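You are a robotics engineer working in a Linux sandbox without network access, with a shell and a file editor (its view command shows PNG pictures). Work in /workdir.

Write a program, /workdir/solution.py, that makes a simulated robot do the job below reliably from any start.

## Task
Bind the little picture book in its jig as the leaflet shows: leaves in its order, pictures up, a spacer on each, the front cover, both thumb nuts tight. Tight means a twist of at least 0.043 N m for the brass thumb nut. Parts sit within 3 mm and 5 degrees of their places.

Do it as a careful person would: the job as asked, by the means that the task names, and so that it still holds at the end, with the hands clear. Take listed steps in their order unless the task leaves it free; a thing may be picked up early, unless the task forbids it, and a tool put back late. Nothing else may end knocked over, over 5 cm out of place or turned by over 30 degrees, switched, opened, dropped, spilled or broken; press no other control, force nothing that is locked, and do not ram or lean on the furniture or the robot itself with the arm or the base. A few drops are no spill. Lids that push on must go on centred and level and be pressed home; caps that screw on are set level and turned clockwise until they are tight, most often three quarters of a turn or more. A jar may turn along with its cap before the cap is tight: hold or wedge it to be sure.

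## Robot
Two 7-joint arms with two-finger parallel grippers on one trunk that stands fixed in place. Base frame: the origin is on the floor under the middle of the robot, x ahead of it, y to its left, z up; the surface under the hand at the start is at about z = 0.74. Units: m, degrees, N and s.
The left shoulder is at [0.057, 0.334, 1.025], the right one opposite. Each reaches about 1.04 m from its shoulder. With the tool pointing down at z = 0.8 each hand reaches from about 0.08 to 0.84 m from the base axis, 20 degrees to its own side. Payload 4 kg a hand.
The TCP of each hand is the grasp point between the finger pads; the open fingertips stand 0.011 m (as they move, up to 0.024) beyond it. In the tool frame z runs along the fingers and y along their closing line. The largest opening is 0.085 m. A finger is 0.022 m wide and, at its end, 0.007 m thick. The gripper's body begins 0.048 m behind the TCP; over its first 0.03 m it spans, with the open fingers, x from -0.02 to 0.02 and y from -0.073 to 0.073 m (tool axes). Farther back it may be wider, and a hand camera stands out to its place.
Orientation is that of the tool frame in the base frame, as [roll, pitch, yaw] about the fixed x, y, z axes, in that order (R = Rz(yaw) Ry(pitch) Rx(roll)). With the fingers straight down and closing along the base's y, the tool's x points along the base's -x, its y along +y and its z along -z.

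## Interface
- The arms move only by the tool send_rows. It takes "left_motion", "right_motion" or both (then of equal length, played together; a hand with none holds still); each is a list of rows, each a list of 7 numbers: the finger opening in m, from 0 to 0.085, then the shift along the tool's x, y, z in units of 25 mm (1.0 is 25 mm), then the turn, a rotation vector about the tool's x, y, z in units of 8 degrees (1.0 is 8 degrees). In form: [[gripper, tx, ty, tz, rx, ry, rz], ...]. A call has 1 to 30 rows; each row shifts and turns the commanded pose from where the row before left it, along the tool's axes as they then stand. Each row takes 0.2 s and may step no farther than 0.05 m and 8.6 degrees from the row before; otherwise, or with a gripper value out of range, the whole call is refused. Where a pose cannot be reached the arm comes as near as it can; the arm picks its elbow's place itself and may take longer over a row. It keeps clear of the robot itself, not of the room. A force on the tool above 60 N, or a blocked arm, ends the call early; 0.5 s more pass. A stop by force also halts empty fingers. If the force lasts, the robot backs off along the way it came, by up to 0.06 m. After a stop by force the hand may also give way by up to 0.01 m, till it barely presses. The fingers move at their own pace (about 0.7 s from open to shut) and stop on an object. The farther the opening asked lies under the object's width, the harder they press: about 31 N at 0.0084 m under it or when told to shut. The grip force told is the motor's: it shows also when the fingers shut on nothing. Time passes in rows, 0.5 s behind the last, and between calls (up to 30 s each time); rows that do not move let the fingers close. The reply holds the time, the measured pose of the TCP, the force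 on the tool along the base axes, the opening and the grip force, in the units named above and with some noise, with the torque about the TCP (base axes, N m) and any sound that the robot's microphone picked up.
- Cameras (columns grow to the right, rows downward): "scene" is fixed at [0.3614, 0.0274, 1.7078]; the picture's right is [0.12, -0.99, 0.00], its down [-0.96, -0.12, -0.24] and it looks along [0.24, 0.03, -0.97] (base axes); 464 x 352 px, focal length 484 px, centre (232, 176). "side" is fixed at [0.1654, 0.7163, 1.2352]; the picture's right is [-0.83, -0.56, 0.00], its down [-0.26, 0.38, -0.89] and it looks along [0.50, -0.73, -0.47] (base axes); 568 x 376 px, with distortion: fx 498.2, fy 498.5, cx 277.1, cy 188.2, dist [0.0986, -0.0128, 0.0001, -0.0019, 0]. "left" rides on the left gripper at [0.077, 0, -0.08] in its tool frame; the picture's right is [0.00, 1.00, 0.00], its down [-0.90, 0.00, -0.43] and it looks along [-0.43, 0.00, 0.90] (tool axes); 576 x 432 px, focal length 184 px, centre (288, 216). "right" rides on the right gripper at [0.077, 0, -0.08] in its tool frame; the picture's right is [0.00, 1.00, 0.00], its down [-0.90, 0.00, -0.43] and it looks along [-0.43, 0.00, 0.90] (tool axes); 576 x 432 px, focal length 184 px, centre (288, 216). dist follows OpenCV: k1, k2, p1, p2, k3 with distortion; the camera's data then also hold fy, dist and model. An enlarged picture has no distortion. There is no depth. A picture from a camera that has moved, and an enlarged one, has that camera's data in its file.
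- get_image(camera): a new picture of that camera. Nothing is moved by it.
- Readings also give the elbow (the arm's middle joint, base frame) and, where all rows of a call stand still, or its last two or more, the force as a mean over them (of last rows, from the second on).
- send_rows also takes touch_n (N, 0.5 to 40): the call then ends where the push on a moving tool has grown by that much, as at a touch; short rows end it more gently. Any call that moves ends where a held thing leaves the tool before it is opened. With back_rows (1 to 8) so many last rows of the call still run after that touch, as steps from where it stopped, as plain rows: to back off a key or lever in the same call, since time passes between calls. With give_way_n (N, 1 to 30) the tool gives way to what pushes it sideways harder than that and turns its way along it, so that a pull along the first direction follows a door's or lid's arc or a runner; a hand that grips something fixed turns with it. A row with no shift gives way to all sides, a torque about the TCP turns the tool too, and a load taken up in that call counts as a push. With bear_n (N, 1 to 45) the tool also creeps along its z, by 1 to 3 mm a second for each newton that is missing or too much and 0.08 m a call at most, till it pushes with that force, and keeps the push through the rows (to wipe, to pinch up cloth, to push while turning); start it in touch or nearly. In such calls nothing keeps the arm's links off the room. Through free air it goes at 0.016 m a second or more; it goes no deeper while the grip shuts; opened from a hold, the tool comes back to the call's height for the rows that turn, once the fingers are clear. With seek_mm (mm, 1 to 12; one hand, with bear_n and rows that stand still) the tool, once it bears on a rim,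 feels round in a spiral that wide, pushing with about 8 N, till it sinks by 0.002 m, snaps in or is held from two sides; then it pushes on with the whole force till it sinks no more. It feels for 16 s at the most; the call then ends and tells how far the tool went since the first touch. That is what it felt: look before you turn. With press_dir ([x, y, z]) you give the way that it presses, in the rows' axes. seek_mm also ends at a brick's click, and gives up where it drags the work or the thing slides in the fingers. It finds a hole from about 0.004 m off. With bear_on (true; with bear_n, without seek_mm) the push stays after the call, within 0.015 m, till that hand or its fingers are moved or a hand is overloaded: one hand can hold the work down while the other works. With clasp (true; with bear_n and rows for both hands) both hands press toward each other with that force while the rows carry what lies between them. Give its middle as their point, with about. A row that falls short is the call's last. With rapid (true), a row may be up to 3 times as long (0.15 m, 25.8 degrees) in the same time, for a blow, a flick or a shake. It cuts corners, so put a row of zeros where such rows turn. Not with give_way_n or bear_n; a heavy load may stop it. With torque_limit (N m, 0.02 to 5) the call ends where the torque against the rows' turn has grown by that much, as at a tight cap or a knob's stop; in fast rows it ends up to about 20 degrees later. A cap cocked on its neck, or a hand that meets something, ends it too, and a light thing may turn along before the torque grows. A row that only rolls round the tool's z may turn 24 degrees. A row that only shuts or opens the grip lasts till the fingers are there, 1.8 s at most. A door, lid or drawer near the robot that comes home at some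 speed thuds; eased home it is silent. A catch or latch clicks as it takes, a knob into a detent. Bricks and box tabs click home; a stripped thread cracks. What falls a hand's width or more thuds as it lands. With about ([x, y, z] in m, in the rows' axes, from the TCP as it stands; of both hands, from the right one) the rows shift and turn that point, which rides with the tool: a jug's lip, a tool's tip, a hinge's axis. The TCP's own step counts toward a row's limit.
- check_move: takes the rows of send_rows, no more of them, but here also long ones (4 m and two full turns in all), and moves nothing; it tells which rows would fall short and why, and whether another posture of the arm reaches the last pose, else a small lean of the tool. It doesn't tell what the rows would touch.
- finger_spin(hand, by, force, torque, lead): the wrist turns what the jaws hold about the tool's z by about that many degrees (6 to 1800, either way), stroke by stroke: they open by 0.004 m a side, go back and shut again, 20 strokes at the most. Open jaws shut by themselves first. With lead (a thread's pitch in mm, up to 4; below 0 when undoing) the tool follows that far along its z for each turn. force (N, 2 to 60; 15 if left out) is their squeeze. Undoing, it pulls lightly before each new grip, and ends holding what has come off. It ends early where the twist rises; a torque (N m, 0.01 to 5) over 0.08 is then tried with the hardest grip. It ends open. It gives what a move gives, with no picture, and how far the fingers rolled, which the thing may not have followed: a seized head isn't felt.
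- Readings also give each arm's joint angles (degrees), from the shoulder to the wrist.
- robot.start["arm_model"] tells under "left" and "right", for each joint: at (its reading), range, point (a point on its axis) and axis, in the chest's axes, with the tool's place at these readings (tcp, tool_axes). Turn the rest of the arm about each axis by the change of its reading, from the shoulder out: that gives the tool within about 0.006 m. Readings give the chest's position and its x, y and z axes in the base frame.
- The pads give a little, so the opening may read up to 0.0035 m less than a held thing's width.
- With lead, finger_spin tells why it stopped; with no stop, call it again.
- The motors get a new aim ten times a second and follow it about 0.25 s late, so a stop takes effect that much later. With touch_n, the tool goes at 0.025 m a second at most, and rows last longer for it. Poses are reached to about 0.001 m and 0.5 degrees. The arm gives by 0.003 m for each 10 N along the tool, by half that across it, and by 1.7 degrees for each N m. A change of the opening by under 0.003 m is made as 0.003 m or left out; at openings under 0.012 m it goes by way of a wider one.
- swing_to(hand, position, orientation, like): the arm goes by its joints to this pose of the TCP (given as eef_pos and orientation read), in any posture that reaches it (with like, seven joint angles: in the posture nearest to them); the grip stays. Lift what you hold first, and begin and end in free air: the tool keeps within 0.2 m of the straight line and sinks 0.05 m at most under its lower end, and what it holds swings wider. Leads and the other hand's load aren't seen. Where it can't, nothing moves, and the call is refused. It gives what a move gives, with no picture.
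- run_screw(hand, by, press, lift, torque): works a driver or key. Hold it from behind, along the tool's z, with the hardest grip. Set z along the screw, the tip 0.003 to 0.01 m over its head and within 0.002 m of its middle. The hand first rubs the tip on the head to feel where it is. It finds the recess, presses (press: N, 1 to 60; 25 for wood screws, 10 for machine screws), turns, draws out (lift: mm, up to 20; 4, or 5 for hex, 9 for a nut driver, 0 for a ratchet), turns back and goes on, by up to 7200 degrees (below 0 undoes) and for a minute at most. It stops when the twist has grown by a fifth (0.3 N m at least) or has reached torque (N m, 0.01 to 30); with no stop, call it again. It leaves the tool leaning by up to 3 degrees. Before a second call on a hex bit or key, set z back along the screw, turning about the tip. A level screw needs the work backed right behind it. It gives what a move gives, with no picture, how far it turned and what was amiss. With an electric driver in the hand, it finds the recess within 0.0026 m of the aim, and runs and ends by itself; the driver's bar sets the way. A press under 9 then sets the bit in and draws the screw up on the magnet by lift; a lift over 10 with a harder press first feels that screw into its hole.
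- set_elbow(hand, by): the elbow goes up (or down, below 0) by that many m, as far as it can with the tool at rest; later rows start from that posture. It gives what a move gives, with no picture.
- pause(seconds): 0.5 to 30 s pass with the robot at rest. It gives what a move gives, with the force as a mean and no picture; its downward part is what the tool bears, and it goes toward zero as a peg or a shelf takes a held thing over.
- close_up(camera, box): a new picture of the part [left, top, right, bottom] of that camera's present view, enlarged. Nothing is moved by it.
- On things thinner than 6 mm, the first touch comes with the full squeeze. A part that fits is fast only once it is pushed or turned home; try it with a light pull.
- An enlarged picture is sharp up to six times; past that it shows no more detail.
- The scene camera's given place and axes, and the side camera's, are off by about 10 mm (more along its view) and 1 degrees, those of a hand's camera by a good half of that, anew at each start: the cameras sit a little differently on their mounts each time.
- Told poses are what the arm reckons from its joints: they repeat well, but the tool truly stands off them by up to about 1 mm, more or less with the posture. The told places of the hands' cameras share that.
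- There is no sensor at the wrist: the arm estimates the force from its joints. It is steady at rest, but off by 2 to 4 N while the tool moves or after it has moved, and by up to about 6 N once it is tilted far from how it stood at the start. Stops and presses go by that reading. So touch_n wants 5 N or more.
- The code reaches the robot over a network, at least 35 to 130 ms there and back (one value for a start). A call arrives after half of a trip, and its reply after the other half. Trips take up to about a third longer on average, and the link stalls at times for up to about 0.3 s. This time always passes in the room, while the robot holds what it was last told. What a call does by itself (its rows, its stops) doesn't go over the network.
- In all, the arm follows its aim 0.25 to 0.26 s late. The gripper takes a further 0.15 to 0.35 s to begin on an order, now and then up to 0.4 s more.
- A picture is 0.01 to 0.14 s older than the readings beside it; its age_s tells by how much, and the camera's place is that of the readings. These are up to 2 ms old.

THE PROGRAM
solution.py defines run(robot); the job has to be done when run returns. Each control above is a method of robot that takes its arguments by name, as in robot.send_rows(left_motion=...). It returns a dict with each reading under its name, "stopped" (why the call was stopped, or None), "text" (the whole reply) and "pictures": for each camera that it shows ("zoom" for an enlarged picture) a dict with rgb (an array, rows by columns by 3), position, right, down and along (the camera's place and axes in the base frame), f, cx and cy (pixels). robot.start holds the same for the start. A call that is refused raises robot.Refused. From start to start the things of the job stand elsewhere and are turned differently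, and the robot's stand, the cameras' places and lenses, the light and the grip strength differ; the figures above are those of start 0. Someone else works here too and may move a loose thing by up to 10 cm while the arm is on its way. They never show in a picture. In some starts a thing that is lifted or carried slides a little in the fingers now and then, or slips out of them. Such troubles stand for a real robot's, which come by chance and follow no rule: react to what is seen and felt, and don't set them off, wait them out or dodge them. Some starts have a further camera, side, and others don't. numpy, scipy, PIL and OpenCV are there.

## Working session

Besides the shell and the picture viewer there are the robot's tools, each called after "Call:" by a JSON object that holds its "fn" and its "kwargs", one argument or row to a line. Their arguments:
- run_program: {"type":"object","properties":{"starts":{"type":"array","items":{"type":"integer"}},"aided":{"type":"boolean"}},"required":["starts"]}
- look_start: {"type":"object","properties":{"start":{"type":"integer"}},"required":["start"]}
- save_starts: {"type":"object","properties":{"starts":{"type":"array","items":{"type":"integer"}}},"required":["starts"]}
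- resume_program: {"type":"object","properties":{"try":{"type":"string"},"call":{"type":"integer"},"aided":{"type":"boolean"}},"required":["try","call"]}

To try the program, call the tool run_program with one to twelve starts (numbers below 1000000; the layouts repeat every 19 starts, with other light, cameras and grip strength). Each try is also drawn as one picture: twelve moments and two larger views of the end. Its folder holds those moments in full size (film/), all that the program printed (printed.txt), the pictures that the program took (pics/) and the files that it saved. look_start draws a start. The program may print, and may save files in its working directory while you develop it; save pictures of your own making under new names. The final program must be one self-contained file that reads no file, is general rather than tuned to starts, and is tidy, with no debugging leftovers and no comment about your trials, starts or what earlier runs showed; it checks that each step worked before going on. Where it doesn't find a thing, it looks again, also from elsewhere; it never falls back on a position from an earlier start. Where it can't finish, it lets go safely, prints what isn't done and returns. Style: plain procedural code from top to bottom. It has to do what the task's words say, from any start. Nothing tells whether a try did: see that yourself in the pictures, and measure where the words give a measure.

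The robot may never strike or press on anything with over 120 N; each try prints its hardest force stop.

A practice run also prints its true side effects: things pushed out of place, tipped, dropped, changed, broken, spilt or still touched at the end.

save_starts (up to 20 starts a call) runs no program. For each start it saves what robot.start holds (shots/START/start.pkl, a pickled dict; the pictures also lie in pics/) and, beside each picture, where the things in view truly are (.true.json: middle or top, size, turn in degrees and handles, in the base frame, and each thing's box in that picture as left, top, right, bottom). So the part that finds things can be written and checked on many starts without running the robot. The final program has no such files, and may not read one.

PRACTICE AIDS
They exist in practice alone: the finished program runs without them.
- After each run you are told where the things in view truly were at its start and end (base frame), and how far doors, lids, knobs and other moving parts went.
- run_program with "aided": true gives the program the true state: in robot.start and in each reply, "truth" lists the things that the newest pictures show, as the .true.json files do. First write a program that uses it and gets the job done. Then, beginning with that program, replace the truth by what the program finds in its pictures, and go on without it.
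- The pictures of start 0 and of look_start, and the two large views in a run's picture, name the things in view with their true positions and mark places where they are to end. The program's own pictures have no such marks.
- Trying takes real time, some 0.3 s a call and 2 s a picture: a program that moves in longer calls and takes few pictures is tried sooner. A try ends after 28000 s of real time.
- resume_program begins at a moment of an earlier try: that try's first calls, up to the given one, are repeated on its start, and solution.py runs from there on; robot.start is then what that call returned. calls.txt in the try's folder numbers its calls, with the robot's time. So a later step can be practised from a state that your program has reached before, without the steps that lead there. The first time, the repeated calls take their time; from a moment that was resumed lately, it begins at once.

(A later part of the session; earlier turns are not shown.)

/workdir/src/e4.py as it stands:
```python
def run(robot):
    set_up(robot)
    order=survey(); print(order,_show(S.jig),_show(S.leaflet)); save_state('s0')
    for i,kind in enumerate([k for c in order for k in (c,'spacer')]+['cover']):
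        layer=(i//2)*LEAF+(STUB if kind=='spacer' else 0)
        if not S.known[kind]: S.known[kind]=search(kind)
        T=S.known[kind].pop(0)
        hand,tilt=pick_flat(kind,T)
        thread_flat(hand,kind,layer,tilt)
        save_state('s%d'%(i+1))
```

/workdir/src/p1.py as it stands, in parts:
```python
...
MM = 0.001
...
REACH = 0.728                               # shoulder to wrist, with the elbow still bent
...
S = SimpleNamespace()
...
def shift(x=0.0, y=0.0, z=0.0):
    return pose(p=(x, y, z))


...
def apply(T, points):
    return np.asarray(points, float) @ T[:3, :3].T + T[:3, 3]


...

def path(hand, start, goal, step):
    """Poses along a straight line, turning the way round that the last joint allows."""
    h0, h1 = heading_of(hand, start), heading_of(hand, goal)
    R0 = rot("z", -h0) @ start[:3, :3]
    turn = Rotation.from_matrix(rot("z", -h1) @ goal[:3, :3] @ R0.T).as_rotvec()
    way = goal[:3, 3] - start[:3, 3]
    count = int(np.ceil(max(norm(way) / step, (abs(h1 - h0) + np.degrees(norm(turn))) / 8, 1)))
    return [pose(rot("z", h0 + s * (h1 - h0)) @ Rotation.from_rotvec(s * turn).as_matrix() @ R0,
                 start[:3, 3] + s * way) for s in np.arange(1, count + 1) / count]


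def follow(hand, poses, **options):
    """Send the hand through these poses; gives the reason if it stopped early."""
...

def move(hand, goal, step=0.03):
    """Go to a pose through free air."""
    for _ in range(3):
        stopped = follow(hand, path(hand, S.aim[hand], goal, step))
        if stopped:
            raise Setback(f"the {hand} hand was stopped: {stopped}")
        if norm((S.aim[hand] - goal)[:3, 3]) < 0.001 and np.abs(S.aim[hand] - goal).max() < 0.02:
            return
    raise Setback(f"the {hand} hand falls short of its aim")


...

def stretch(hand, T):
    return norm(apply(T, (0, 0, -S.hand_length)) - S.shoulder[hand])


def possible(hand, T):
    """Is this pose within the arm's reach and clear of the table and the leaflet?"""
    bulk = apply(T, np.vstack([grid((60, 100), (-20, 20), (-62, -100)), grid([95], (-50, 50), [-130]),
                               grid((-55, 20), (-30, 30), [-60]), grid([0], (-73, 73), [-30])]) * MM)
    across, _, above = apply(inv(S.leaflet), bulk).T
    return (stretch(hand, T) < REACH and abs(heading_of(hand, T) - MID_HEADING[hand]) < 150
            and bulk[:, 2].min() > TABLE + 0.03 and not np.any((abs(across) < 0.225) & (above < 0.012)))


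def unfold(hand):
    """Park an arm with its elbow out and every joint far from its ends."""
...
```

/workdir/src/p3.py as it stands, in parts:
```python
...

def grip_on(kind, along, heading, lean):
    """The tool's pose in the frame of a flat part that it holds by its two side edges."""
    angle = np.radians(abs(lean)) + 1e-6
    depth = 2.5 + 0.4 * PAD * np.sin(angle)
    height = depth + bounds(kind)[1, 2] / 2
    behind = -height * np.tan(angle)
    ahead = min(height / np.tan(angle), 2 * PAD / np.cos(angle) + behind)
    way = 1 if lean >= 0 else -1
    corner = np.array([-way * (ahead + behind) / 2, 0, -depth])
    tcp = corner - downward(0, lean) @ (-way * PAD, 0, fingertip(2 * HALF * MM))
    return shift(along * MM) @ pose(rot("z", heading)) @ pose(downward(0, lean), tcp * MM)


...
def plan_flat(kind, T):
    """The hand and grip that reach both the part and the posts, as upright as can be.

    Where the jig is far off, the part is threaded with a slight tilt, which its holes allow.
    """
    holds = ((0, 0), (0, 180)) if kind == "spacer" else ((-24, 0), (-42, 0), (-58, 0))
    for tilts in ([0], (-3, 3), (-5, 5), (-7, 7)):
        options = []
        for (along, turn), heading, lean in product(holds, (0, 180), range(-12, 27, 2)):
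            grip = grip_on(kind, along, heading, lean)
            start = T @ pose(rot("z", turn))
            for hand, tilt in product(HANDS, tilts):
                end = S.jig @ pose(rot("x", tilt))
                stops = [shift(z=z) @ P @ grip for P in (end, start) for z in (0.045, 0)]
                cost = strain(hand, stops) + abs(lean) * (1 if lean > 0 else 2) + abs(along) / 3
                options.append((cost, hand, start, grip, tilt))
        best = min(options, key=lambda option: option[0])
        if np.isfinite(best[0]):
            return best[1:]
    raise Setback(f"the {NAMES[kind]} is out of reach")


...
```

```bash
cd /workdir && python3 - <<'EOF'
s=open('src/p1.py').read()
s=s.replace('''def path(hand, start, goal, step):
    """Poses along a straight line, turning the way round that the last joint allows."""
''','''def stretch(hand, T):
    return norm(apply(T, (0, 0, -S.hand_length)) - S.shoulder[hand])


def drawn_in(hand, T):
    """This pose, drawn toward the shoulder if the arm is too short for it."""
    arm = apply(T, (0, 0, -S.hand_length)) - S.shoulder[hand]
    share = np.sqrt((REACH + 0.002) ** 2 - arm[2] ** 2) / norm(arm[:2])
    return shift(*arm[:2] * min(0.0, share - 1)) @ T


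def path(hand, start, goal, step):
    """Poses along a straight line, turning the way round that the last joint allows."""
''')
s=s.replace('''def stretch(hand, T):
    return norm(apply(T, (0, 0, -S.hand_length)) - S.shoulder[hand])


def possible''','''def possible''')
s=s.replace('''def move(hand, goal, step=0.03):
    """Go to a pose through free air."""
    for _ in range(3):
        stopped = follow(hand, path(hand, S.aim[hand], goal, step))''','''def move(hand, goal, step=0.027):
    """Go to a pose through free air."""
    goal = drawn_in(hand, goal)
    for _ in range(3):
        stopped = follow(hand, [drawn_in(hand, T) for T in path(hand, S.aim[hand], goal, step)])''')
open('src/p1.py','w').write(s)
s=open('src/p3.py').read()
s=s.replace('''    holds = ((0, 0), (0, 180)) if kind == "spacer" else ((-24, 0), (-42, 0), (-58, 0))
''','''    turns = (0, 180) if kind == "spacer" else [0]
''').replace("for (along, turn), heading, lean in product(holds,","for turn, heading, lean in product(turns,").replace("grip_on(kind, along, heading, lean)","grip_on(kind, heading, lean)").replace(" + abs(along) / 3","").replace("shift(along * MM) @",'shift(0 if kind == "spacer" else -24 * MM) @')
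open('src/p3.py','w').write(s)
EOF
cat src/p1.py src/p2.py src/p3.py src/dbg.py src/e4.py > solution.py; grep -E "THREAD|SEATED|PLAN" runs/010_*/printed.txt
```

```text
runs/010_start0/printed.txt:   PLAN blue left (-24.0 -0.0 17.3|180.0 0.0 180.0) 0
runs/010_start0/printed.txt:   THREAD blue short 16.2 (-0.5 -0.7 22.5|-0.0 -4.1 -0.2)
runs/010_start0/printed.txt:   SEATED blue q 0.94 (0.2 -0.3 0.6|0.2 -0.1 -0.2) 0.0
runs/010_start0/printed.txt:   PLAN spacer left (-0.0 -0.0 17.3|180.0 0.0 180.0) 0
runs/010_start0/printed.txt:   THREAD spacer short 1.0 (1.0 0.1 4.9|-0.1 0.1 0.1)
runs/010_start0/printed.txt:   SEATED spacer q 1.00 (1.1 0.4 2.6|0.1 1.3 -0.1) 2.0
runs/010_start0/printed.txt:   PLAN pink right (-26.2 0.0 18.0|180.0 -8.0 0.0) 0
runs/010_start0/printed.txt:   THREAD pink short 15.5 (1.0 0.6 19.9|-0.3 -0.9 -0.1)
runs/010_start0/printed.txt:   SEATED pink q 1.00 (1.3 -0.5 4.7|0.1 0.1 -0.9) 4.5
runs/010_start0/printed.txt:   PLAN spacer left (-0.0 -0.0 17.3|180.0 0.0 180.0) 0
runs/010_start15/printed.txt:   PLAN blue left (-20.0 -0.0 18.2|180.0 -26.0 180.0) -5
runs/010_start15/printed.txt:   THREAD blue short 1.6 (-0.5 -0.3 10.6|-5.5 -3.6 -0.0)
runs/010_start15/printed.txt:   SEATED blue q 1.00 (-0.2 0.2 0.2|-0.2 0.2 0.2) 0.0
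runs/010_start15/printed.txt:   PLAN spacer right (-2.6 0.0 18.3|180.0 -22.0 0.0) -3
runs/010_start15/printed.txt:   THREAD spacer short 0.3 (0.7 -0.1 9.9|-2.9 0.1 -0.2)
runs/010_start15/printed.txt:   SEATED spacer q 0.98 (0.7 0.1 2.4|-0.6 -1.8 0.0) 2.0
runs/010_start15/printed.txt:   PLAN pink right (-25.6 0.0 17.9|180.0 -6.0 0.0) -7
```

Call:
{"fn": "run_program", "kwargs": {
  "starts": [0,15],
  "aided": true
}}

```text
start 0: the program crashed; ended at 287 s after 256 calls; force stops 0; side effects: none; picture: runs/011_start0/film.png
truly, at the start (base frame, m): blue picture leaf middle [0.604, 0.179, 0.756], turned 2.0 degrees; card spacer middle [0.52, 0.11, 0.755], turned -76.0 degrees; pink picture leaf middle [0.637, -0.179, 0.756], turned -3.0 degrees; card spacer middle [0.531, 0.068, 0.755], turned -76.0 degrees; green picture leaf middle [0.598, 0.339, 0.756], turned 2.0 degrees; card spacer middle [0.542, 0.025, 0.755], turned -76.0 degrees; yellow picture leaf middle [0.601, 0.259, 0.756], turned 2.0 degrees; card spacer middle [0.553, -0.018, 0.755], turned -76.0 degrees; front cover middle [0.642, -0.099, 0.756], turned -3.0 degrees; brass thumb nut middle [0.553, -0.082, 0.746], turned 14.0 degrees; brass thumb nut middle [0.483, -0.136, 0.746], turned 113.0 degrees; long leaf rest middle [0.601, 0.259, 0.747], turned -88.0 degrees; blue pen barrel middle [0.518, -0.373, 0.794], turned -90.0 degrees; red pen barrel middle [0.56, -0.373, 0.794], turned -90.0 degrees; blue tape gun middle [0.479, 0.539, 0.769], turned 10.0 degrees; purple pen barrel middle [0.602, -0.373, 0.794], turned -90.0 degrees
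truly, at the end (base frame, m): blue picture leaf middle [0.661, 0.041, 0.764], turned -90.0 degrees; card spacer middle [0.66, 0.088, 0.774], turned -90.0 degrees; pink picture leaf middle [0.66, 0.041, 0.769], turned -90.0 degrees; card spacer middle [0.583, 0.076, 0.744], turned -84.0 degrees; green picture leaf middle [0.66, 0.04, 0.773], turned -90.0 degrees; card spacer middle [0.659, 0.088, 0.77], turned -90.0 degrees; yellow picture leaf middle [0.66, 0.041, 0.778], turned -90.0 degrees; card spacer middle [0.66, 0.087, 0.765], turned -90.0 degrees; front cover middle [0.642, -0.099, 0.756], turned -3.0 degrees; brass thumb nut middle [0.553, -0.082, 0.746], turned 14.0 degrees; brass thumb nut middle [0.483, -0.136, 0.746], turned 113.0 degrees; back cover middle [0.66, 0.04, 0.775], turned -90.0 degrees; binding jig middle [0.66, 0.04, 0.751], turned -90.0 degrees; spacer rest middle [0.537, 0.046, 0.747], turned -76.0 degrees; long leaf rest middle [0.601, 0.259, 0.747], turned -88.0 degrees; binding leaflet middle [0.832, -0.002, 0.873], turned -91.0 degrees
2 826.4|-179.5 -0.1 -75.2) err [0.17 1.25 0.69] F [-0.5, 1.4, 1.1] Tz -0.1 w 0.0633 0.1 q [  6  52 -43  84  39  60  17]  
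 278.5 #248   mv l 1 (531.2 67.7 815.6|180.0 -0.1 -75.3) err [-0.43 -0.25  0.53] F [-0.7, 1.2, 1.1] Tz 0.05 w 0.0633 0.1 q [  6  53 -43  84  39  59  17]  
 278.5 #249 fit089 ['spacer'] q 1.00 n 124 (531.2 68.0 753.6|-0.1 0.4 104.4) d (0.2 0.4 0.8|0.0 0.2 -0.2)
 279.5 #250   mv l 1 (530.9 67.9 791.0|179.8 -0.6 -75.8) err [-0.25 -0.25  0.14] F [-1.7, 2.7, -0.7] Tz -0.13 w 0.0633 0.0 q [  6  55 -42  85  40  56  17]  
 280.7 #251   mv l 3 (531.1 67.7 782.5|179.8 -0.5 -75.8) err [-0.05 -0.45 -0.36] F [-0.6, 1.1, 1.8] Tz -0.08 w 0.0633 0.1 q [  6  56 -42  85  42  55  16]  
 282.1 #252   mv l 4 (531.1 68.0 771.8|179.8 -0.5 -75.8) err [-0.1  -0.55  0.62] F [-0.5, 0.7, 1.8] Tz 0.01 w 0.0633 0.1 q [  6  56 -41  85  42  54  16] {'touch_n': 6} 
 283.6 #253   mv l 2 (531.1 68.0 771.8|179.8 -0.6 -75.3) err [-0.09 -0.49  0.56] F [-0.5, 0.9, 1.8] Tz 0.04 w 0.0559 17.8 q [  6  56 -41  85  42  54  15]  
 284.8 #254   mv l 3 (530.7 68.1 791.5|179.9 -0.6 -75.3) err [-0.48 -0.34  0.2 ] F [-0.5, 0.3, -1.8] Tz -0.16 w 0.0559 18.2 q [  6  55 -42  85  41  56  16]  
 284.8 #255 fit090 ['spacer'] q 1.00 n 99 (531.0 67.8 773.9|-0.0 1.1 104.3) d (-0.7 0.1 0.5|0.3 0.8 -0.1)
 286.0 #256   mv l 2 (531.4 68.8 826.6|179.8 -0.6 -75.3) err [0.26 0.39 0.87] F [-1.1, 1.0, -0.3] Tz -0.17 w 0.0559 17.9 q [  5  52 -44  83  38  60  18]  
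 287.4 #257   mv l 5 (626.3 82.0 825.8|179.9 0.1 -85.8) err [-33.63  -5.55   0.03] F [0.1, 1.2, -0.1] Tz 0.04 w 0.0525 0.1 q [  5  61 -45  62  41  72  39]  stopped in row 4 (left hand): the held thing left the tool; the commanded pose is now the measured one
Traceback (most recent call last):
  File "solution.py", line 879, in run
    thread_flat(hand,kind,layer,tilt)
    ~~~~~~~~~~~^^^^^^^^^^^^^^^^^^^^^^
  File "solution.py", line 788, in thread_flat
    travel(hand, over(9))
    ~~~~~~^^^^^^^^^^^^^^^
  File "solution.py", line 219, in travel
    move(hand, stop)
    ~~~~^^^^^^^^^^^^
  File "solution.py", line 193, in move
    raise Setback(f"the {hand} hand was stopped: {stopped}")
<run_path>.Setback: the left hand was stopped: stopped in row 4 (left hand): the held thing left the tool; the commanded pose is now the measured one

start 15: the program crashed; ended at 175 s after 153 calls; force stops 0; side effects: mini leaf pink is still touched; picture: runs/011_start15/film.png
truly, at the start (base frame, m): blue picture leaf middle [0.678, 0.086, 0.756], turned -11.0 degrees; card spacer middle [0.651, -0.002, 0.755], turned -88.0 degrees; pink picture leaf middle [0.754, -0.283, 0.756], turned 10.0 degrees; card spacer middle [0.653, -0.046, 0.755], turned -88.0 degrees; green picture leaf middle [0.71, 0.243, 0.756], turned -11.0 degrees; card spacer middle [0.654, -0.09, 0.755], turned -88.0 degrees; yellow picture leaf middle [0.694, 0.164, 0.756], turned -11.0 degrees; card spacer middle [0.656, -0.134, 0.755], turned -88.0 degrees; front cover middle [0.74, -0.204, 0.756], turned 10.0 degrees; brass thumb nut middle [0.592, -0.13, 0.746], turned -169.0 degrees; brass thumb nut middle [0.638, -0.241, 0.746], turned 115.0 degrees; long leaf rest middle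 [0.694, 0.164, 0.747], turned -101.0 degrees; blue pen barrel middle [0.618, -0.473, 0.794], turned -90.0 degrees; red pen barrel middle [0.66, -0.473, 0.794], turned -90.0 degrees; blue tape gun middle [0.579, 0.439, 0.769], turned 10.0 degrees; red pen refill middle [0.618, -0.519, 0.806], turned -90.0 degrees
truly, at the end (base frame, m): blue picture leaf middle [0.76, -0.059, 0.764], turned -90.0 degrees; card spacer middle [0.651, -0.002, 0.755], turned -88.0 degrees; pink picture leaf middle [0.76, -0.059, 0.795], turned -90.0 degrees; card spacer middle [0.653, -0.046, 0.755], turned -88.0 degrees; green picture leaf middle [0.71, 0.243, 0.756], turned -11.0 degrees; card spacer middle [0.761, -0.013, 0.765], turned -90.0 degrees; yellow picture leaf middle [0.694, 0.164, 0.756], turned -11.0 degrees; card spacer middle [0.656, -0.134, 0.755], turned -88.0 degrees; front cover middle [0.74, -0.204, 0.756], turned 10.0 degrees; brass thumb nut middle [0.592, -0.13, 0.746], turned -169.0 degrees; brass thumb nut middle [0.638, -0.241, 0.746], turned 115.0 degrees; back cover middle [0.76, -0.06, 0.775], turned -90.0 degrees; binding jig middle [0.76, -0.06, 0.751], turned -90.0 degrees; spacer rest middle [0.653, -0.068, 0.747], turned -88.0 degrees; binding leaflet middle [0.933, -0.021, 0.873], turned -90.0 degrees; short leaf rest middle [0.747, -0.244, 0.747], turned -80.0 degrees
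truly, parts that move: brown carton right bottom flap turns from 90 (shut) to 0 (open) degrees: -0 at the start, -0 to -0 on the way, -0 at the end
w 0.0636 0.1 q [ -5  78 -47  30  46  88 174] {'touch_n': 6} 
 165.2 #143   mv r 2 (733.0 -287.2 772.5|179.8 -6.1 -170.4) err [ 0.54 -0.03  0.41] F [-2.0, -1.2, 1.4] Tz -0.02 w 0.0559 17.9 q [ -5  78 -47  30  46  88 173]  
 166.4 #144   mv r 3 (732.7 -287.6 792.5|179.8 -6.1 -170.4) err [ 0.18 -0.43  0.37] F [1.2, -0.6, -0.2] Tz 0.04 w 0.0559 17.8 q [ -5  76 -47  28  45  90 174]  
 166.4 #145 fit061 ['pink'] q 0.99 n 211 (707.4 -292.1 774.2|0.1 0.1 -170.2) d (-0.2 -0.1 0.1|0.1 0.2 -0.0)
 167.4 #146   mv r 2 (732.7 -286.7 827.1|179.8 -6.2 -170.4) err [0.16 0.51 0.41] F [-0.3, -0.2, -1.6] Tz 0.13 w 0.0559 17.4 q [ -4  74 -47  26  44  94 175]  
 170.8 #147   mv r 14 (758.4 -39.6 826.7|172.6 -6.0 90.7) err [ 0.59 -0.2  -1.7 ] F [-0.3, -2.1, -0.7] Tz 0.12 w 0.0559 17.5 q [ 15  73 -39  26  36  77  60]  
 171.6 #148   mv r 1 (758.4 -38.9 819.9|172.6 -6.0 90.8) err [ 0.59  0.5  -0.4 ] F [2.0, -0.9, 0.6] Tz 0.12 w 0.0559 17.5 q [ 14  74 -39  26  36  76  60]  
 171.6 #149 fit062 ['pink'] q 1.00 n 213 (760.7 -13.0 801.6|-7.2 0.1 90.2) d (0.1 0.0 0.1|-0.2 -0.0 0.0)
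 171.6 #150 fit063 ['jig'] q 1.00 n 88 (760.0 -13.3 761.6|0.0 0.0 90.2) d (0.2 -0.0 -0.1|0.0 0.0 -0.0)
 172.5 #151   mv r 1 (758.5 -39.0 820.5|173.1 -6.0 90.7) err [0.59 0.26 0.29] F [0.1, -0.4, -0.6] Tz 0.11 w 0.0559 17.0 q [ 15  74 -39  24  35  77  61]  
 173.7 #152   mv r 3 (758.3 -39.2 813.6|173.1 -5.9 90.7) err [ 0.39  0.06 -0.11] F [0.8, -0.6, 0.5] Tz 0.17 w 0.0559 17.4 q [ 15  75 -39  25  35  76  60]  
 175.0 #153   mv r 8 (758.1 -38.6 810.8|173.1 -6.1 90.8) err [ 0.55  0.72 19.45] F [2.2, -1.1, -1.0] Tz 0.04 w 0.0559 17.4 q [ 15  75 -39  26  35  76  60] {'touch_n': 6} stopped in row 4 (right hand): the force on the tool changed by as much as was asked; the commanded pose now lies on the row's line, as far along as t
 175.0 #154 fit064 ['pink'] q 0.98 n 196 (760.2 -12.7 792.5|-6.8 0.0 90.3) d (0.0 -0.0 0.0|-0.0 -0.0 -0.0)
   THREAD pink short 19.5 (0.6 -0.3 30.9|-6.8 0.0 0.1)
Traceback (most recent call last):
  File "solution.py", line 879, in run
    thread_flat(hand,kind,layer,tilt)
    ~~~~~~~~~~~^^^^^^^^^^^^^^^^^^^^^^
  File "solution.py", line 797, in thread_flat
    raise Setback(f"the {NAMES[kind]} did not go on the posts")
<run_path>.Setback: the pink leaf did not go on the posts
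```

```bash
cd /workdir; ls; wc -l src/*.py; cat src/p1.py
```

```text
D13.pkl
X13.pkl
dims.py
e1.py
e2.py
lib0.py
mont.py
off.py
ortho0.py
pics
plan_test.py
runs
shots
solution.py
src
start0
t1.py
t2.py
t3.py
v
   46 src/dbg.py
   15 src/e3.py
   10 src/e4.py
   11 src/e5.py
  254 src/p1.py
  426 src/p2.py
  144 src/p3.py
  124 src/vis.py
 1030 total
"""Bind the picture book in its jig, guided by the two hand cameras.

Poses are 4 x 4 matrices in metres; the sizes of the parts are in millimetres.
A flat part's frame lies on its underside midway between its holes, with x toward
the punched end. The jig's frame is that of a leaf lying on the back cover.
A nut's frame lies in the middle of its open end.
"""
from itertools import product
from types import SimpleNamespace

import cv2
import numpy as np
from numpy.linalg import inv, norm
from scipy.optimize import least_squares
from scipy.spatial.transform import Rotation

MM = 0.001
TABLE = 0.74
REST = TABLE + 0.014
HANDS = ("left", "right")
SIDE = {"left": 1, "right": -1}
MID_HEADING = {"left": -50, "right": 50}    # camera direction at the middle of the last joint's range
REACH = 0.728                               # shoulder to wrist, with the elbow still bent
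CLEAR = TABLE + 0.062                       # just above the posts and nuts

LEAVES = ("blue", "pink", "green", "yellow")
NEAR, FAR, STEP, HALF = 11.0, -105.0, -12.0, 28.0
HOLE_Y, HOLE_R = 20.0, 3.25
STUB, LEAF, SPACER, COVER = 2.0, 4.5, 2.2, 4.0
SPACER_HALF = 10.5
PICTURE = (-97.3, -21.0, 22.6)
LABEL = (-92.4, -30.0, 13.1)
JIG = (-122.7, 28.7, 44.8)
JIG_TOP, JIG_FOOT = -4.0, -17.0
POST_R, POST_TOP = 2.5, 29.3
NUT_R, NUT_H = 6.8, 12.0
PAD = 11.0                                  # half the width of a finger

# Log chromaticity of each material against the white table.
TINT = {
    "blue": (-0.30, 0.02, 0.28), "pink": (0.16, -0.15, -0.01), "green": (-0.09, 0.20, -0.11),
    "yellow": (0.29, 0.18, -0.47), "cover": (0.45, -0.05, -0.40), "jig": (0.24, 0.04, -0.28),
    "nut": (0.40, 0.19, -0.59), "spacer": (0.0, 0.0, 0.0),
}

S = SimpleNamespace()


class Setback(Exception):
    """A step did not work as planned."""


# ---------------------------------------------------------------- geometry

def pose(R=np.eye(3), p=(0, 0, 0)):
    T = np.eye(4)
    T[:3, :3], T[:3, 3] = R, p
    return T


def shift(x=0.0, y=0.0, z=0.0):
    return pose(p=(x, y, z))


def rot(axis, degrees):
    return Rotation.from_euler(axis, degrees, degrees=True).as_matrix()


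def nudge(v):
    return pose(Rotation.from_rotvec(v[3:]).as_matrix(), v[:3])


def apply(T, points):
    return np.asarray(points, float) @ T[:3, :3].T + T[:3, 3]


def grid(xs, ys, zs):
    return np.array(list(product(xs, ys, zs)), float)


def yaw_of(T):
    return np.degrees(np.arctan2(T[1, 0], T[0, 0]))


def slant(T):
    return np.degrees(np.arccos(np.clip(T[2, 2], -1, 1)))


def level(T):
    return pose(rot("z", yaw_of(T)), T[:3, 3])


def downward(heading, lean=0.0):
    """Fingers down, the camera toward heading, the wrist leaning away from the camera."""
    return rot("z", heading) @ rot("y", -lean) @ rot("x", 180)


def heading_of(hand, T):
    heading = np.degrees(np.arctan2(T[0, 1], -T[1, 1]))
    return MID_HEADING[hand] + (heading - MID_HEADING[hand] + 180) % 360 - 180


def fingertip(opening):
    """How far the fingertips stand beyond the TCP at this opening, in mm."""
    return np.sqrt(57.15 ** 2 - (opening / MM / 2 - 5.4) ** 2) - 32.7


def fingertips(T, opening):
    half = opening / MM / 2
    return apply(T, grid((-PAD, PAD), (-half, half), [fingertip(opening)]) * MM)


def bounds(kind):
    """The box around a part, in mm."""
    if kind == "jig":
        return np.array([[JIG[0], -JIG[2], JIG_FOOT], [JIG[1], JIG[2], POST_TOP]])
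    if kind == "nut":
        return np.array([[-NUT_R, -NUT_R, 0], [NUT_R, NUT_R, NUT_H]])
    if kind == "spacer":
        return np.array([[-SPACER_HALF, -HALF, 0], [SPACER_HALF, HALF, SPACER]])
    return np.array([[FAR, -HALF, 0], [NEAR, HALF, COVER if kind == "cover" else LEAF]])


def corners(kind, T, margin=0.0):
    return apply(T, grid(*(bounds(kind) + [[-margin], [margin]]).T) * MM)


def middle(kind, T):
    return corners(kind, T).mean(0)


# ---------------------------------------------------------------- moving

def tool(hand):
    R = Rotation.from_euler("xyz", S.reading[hand + "_orientation"], degrees=True).as_matrix()
    return pose(R, S.reading[hand + "_eef_pos"])


def opening(hand):
    return S.reading[hand + "_grip_width"]


def stretch(hand, T):
    return norm(apply(T, (0, 0, -S.hand_length)) - S.shoulder[hand])


def drawn_in(hand, T):
    """This pose, drawn toward the shoulder if the arm is too short for it."""
    arm = apply(T, (0, 0, -S.hand_length)) - S.shoulder[hand]
    share = np.sqrt((REACH + 0.002) ** 2 - arm[2] ** 2) / norm(arm[:2])
    return shift(*arm[:2] * min(0.0, share - 1)) @ T


def path(hand, start, goal, step):
    """Poses along a straight line, turning the way round that the last joint allows."""
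    h0, h1 = heading_of(hand, start), heading_of(hand, goal)
    R0 = rot("z", -h0) @ start[:3, :3]
    turn = Rotation.from_matrix(rot("z", -h1) @ goal[:3, :3] @ R0.T).as_rotvec()
    way = goal[:3, 3] - start[:3, 3]
    count = int(np.ceil(max(norm(way) / step, (abs(h1 - h0) + np.degrees(norm(turn))) / 8, 1)))
    return [pose(rot("z", h0 + s * (h1 - h0)) @ Rotation.from_rotvec(s * turn).as_matrix() @ R0,
                 start[:3, 3] + s * way) for s in np.arange(1, count + 1) / count]


def follow(hand, poses, **options):
    """Send the hand through these poses; gives the reason if it stopped early."""
    for first in range(0, len(poses), 30):
        chain = [S.aim[hand]] + poses[first:first + 30]
        rows = []
        for a, b in zip(chain, chain[1:]):
            d = inv(a) @ b
            turn = Rotation.from_matrix(d[:3, :3]).as_rotvec(degrees=True)
            rows.append([float(v) for v in (S.jaw[hand], *(d[:3, 3] / 0.025), *(turn / 8))])
        S.reading = S.robot.send_rows(**{hand + "_motion": rows}, **options)
        now, goal = tool(hand), chain[-1]
        off = inv(goal) @ now
        near = norm(off[:3, 3]) < 0.003 and Rotation.from_matrix(off[:3, :3]).magnitude() < 0.03
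        if S.reading["stopped"] or not near:
            S.aim[hand] = now
        else:
            S.aim[hand] = goal @ nudge(0.1 * np.r_[off[:3, 3], Rotation.from_matrix(off[:3, :3]).as_rotvec()])
        if S.reading["stopped"]:
            return S.reading["stopped"]
    return None


def move(hand, goal, step=0.027):
    """Go to a pose through free air."""
    goal = drawn_in(hand, goal)
    for _ in range(3):
        stopped = follow(hand, [drawn_in(hand, T) for T in path(hand, S.aim[hand], goal, step)])
        if stopped:
            raise Setback(f"the {hand} hand was stopped: {stopped}")
        if norm((S.aim[hand] - goal)[:3, 3]) < 0.001 and np.abs(S.aim[hand] - goal).max() < 0.02:
            return
    raise Setback(f"the {hand} hand falls short of its aim")


def creep(hand, goal, step=0.003, touch=6):
    """Go slowly toward a pose until something is felt; gives how far short it ended."""
    follow(hand, path(hand, S.aim[hand], goal, step), touch_n=touch)
    return norm(tool(hand)[:3, 3] - goal[:3, 3])


def set_jaw(hand, width):
    S.jaw[hand] = float(np.clip(width, 0, 0.085))
    follow(hand, [S.aim[hand]] * 2)


def raised(T, height):
    """This pose, lifted if need be till the fingertips are at that height."""
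    return shift(z=max(0.0, height - fingertips(T, 0.03)[:, 2].min())) @ T


def travel(hand, goal, height=CLEAR):
    """Up to a safe height, across, and down to the goal."""
    for stop in (raised(S.aim[hand], height), raised(goal, height), goal):
        if np.abs(stop - S.aim[hand]).max() > 0.002:
            move(hand, stop)


def parking(hand):
    return pose(downward(MID_HEADING[hand]), (0.36, 0.40 * SIDE[hand], TABLE + 0.27))


def use(hand):
    """Make room for this hand by parking the other."""
    other = HANDS[1 - HANDS.index(hand)]
    if norm(S.aim[other][:3, 3] - parking(other)[:3, 3]) > 0.01:
        travel(other, parking(other), TABLE + 0.17)


def possible(hand, T):
    """Is this pose within the arm's reach and clear of the table and the leaflet?"""
    bulk = apply(T, np.vstack([grid((60, 100), (-20, 20), (-62, -100)), grid([95], (-50, 50), [-130]),
                               grid((-55, 20), (-30, 30), [-60]), grid([0], (-73, 73), [-30])]) * MM)
    across, _, above = apply(inv(S.leaflet), bulk).T
    return (stretch(hand, T) < REACH and abs(heading_of(hand, T) - MID_HEADING[hand]) < 150
            and bulk[:, 2].min() > TABLE + 0.03 and not np.any((abs(across) < 0.225) & (above < 0.012)))


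def unfold(hand):
    """Park an arm with its elbow out and every joint far from its ends."""
    goal = parking(hand)
    angles = Rotation.from_matrix(goal[:3, :3]).as_euler("xyz", degrees=True)
    joints = S.reading[hand + "_joint angles"]
    if joints[1] > 0 and joints[5] > 0:
        move(hand, raised(S.aim[hand], TABLE + 0.2))
        move(hand, goal)
        return
    S.reading = S.robot.swing_to(hand=hand, position=goal[:3, 3].tolist(), orientation=angles.tolist(),
                                 like=[-60, 25, -70, 105, 25, 70, 0])
    S.aim[hand] = tool(hand)
```

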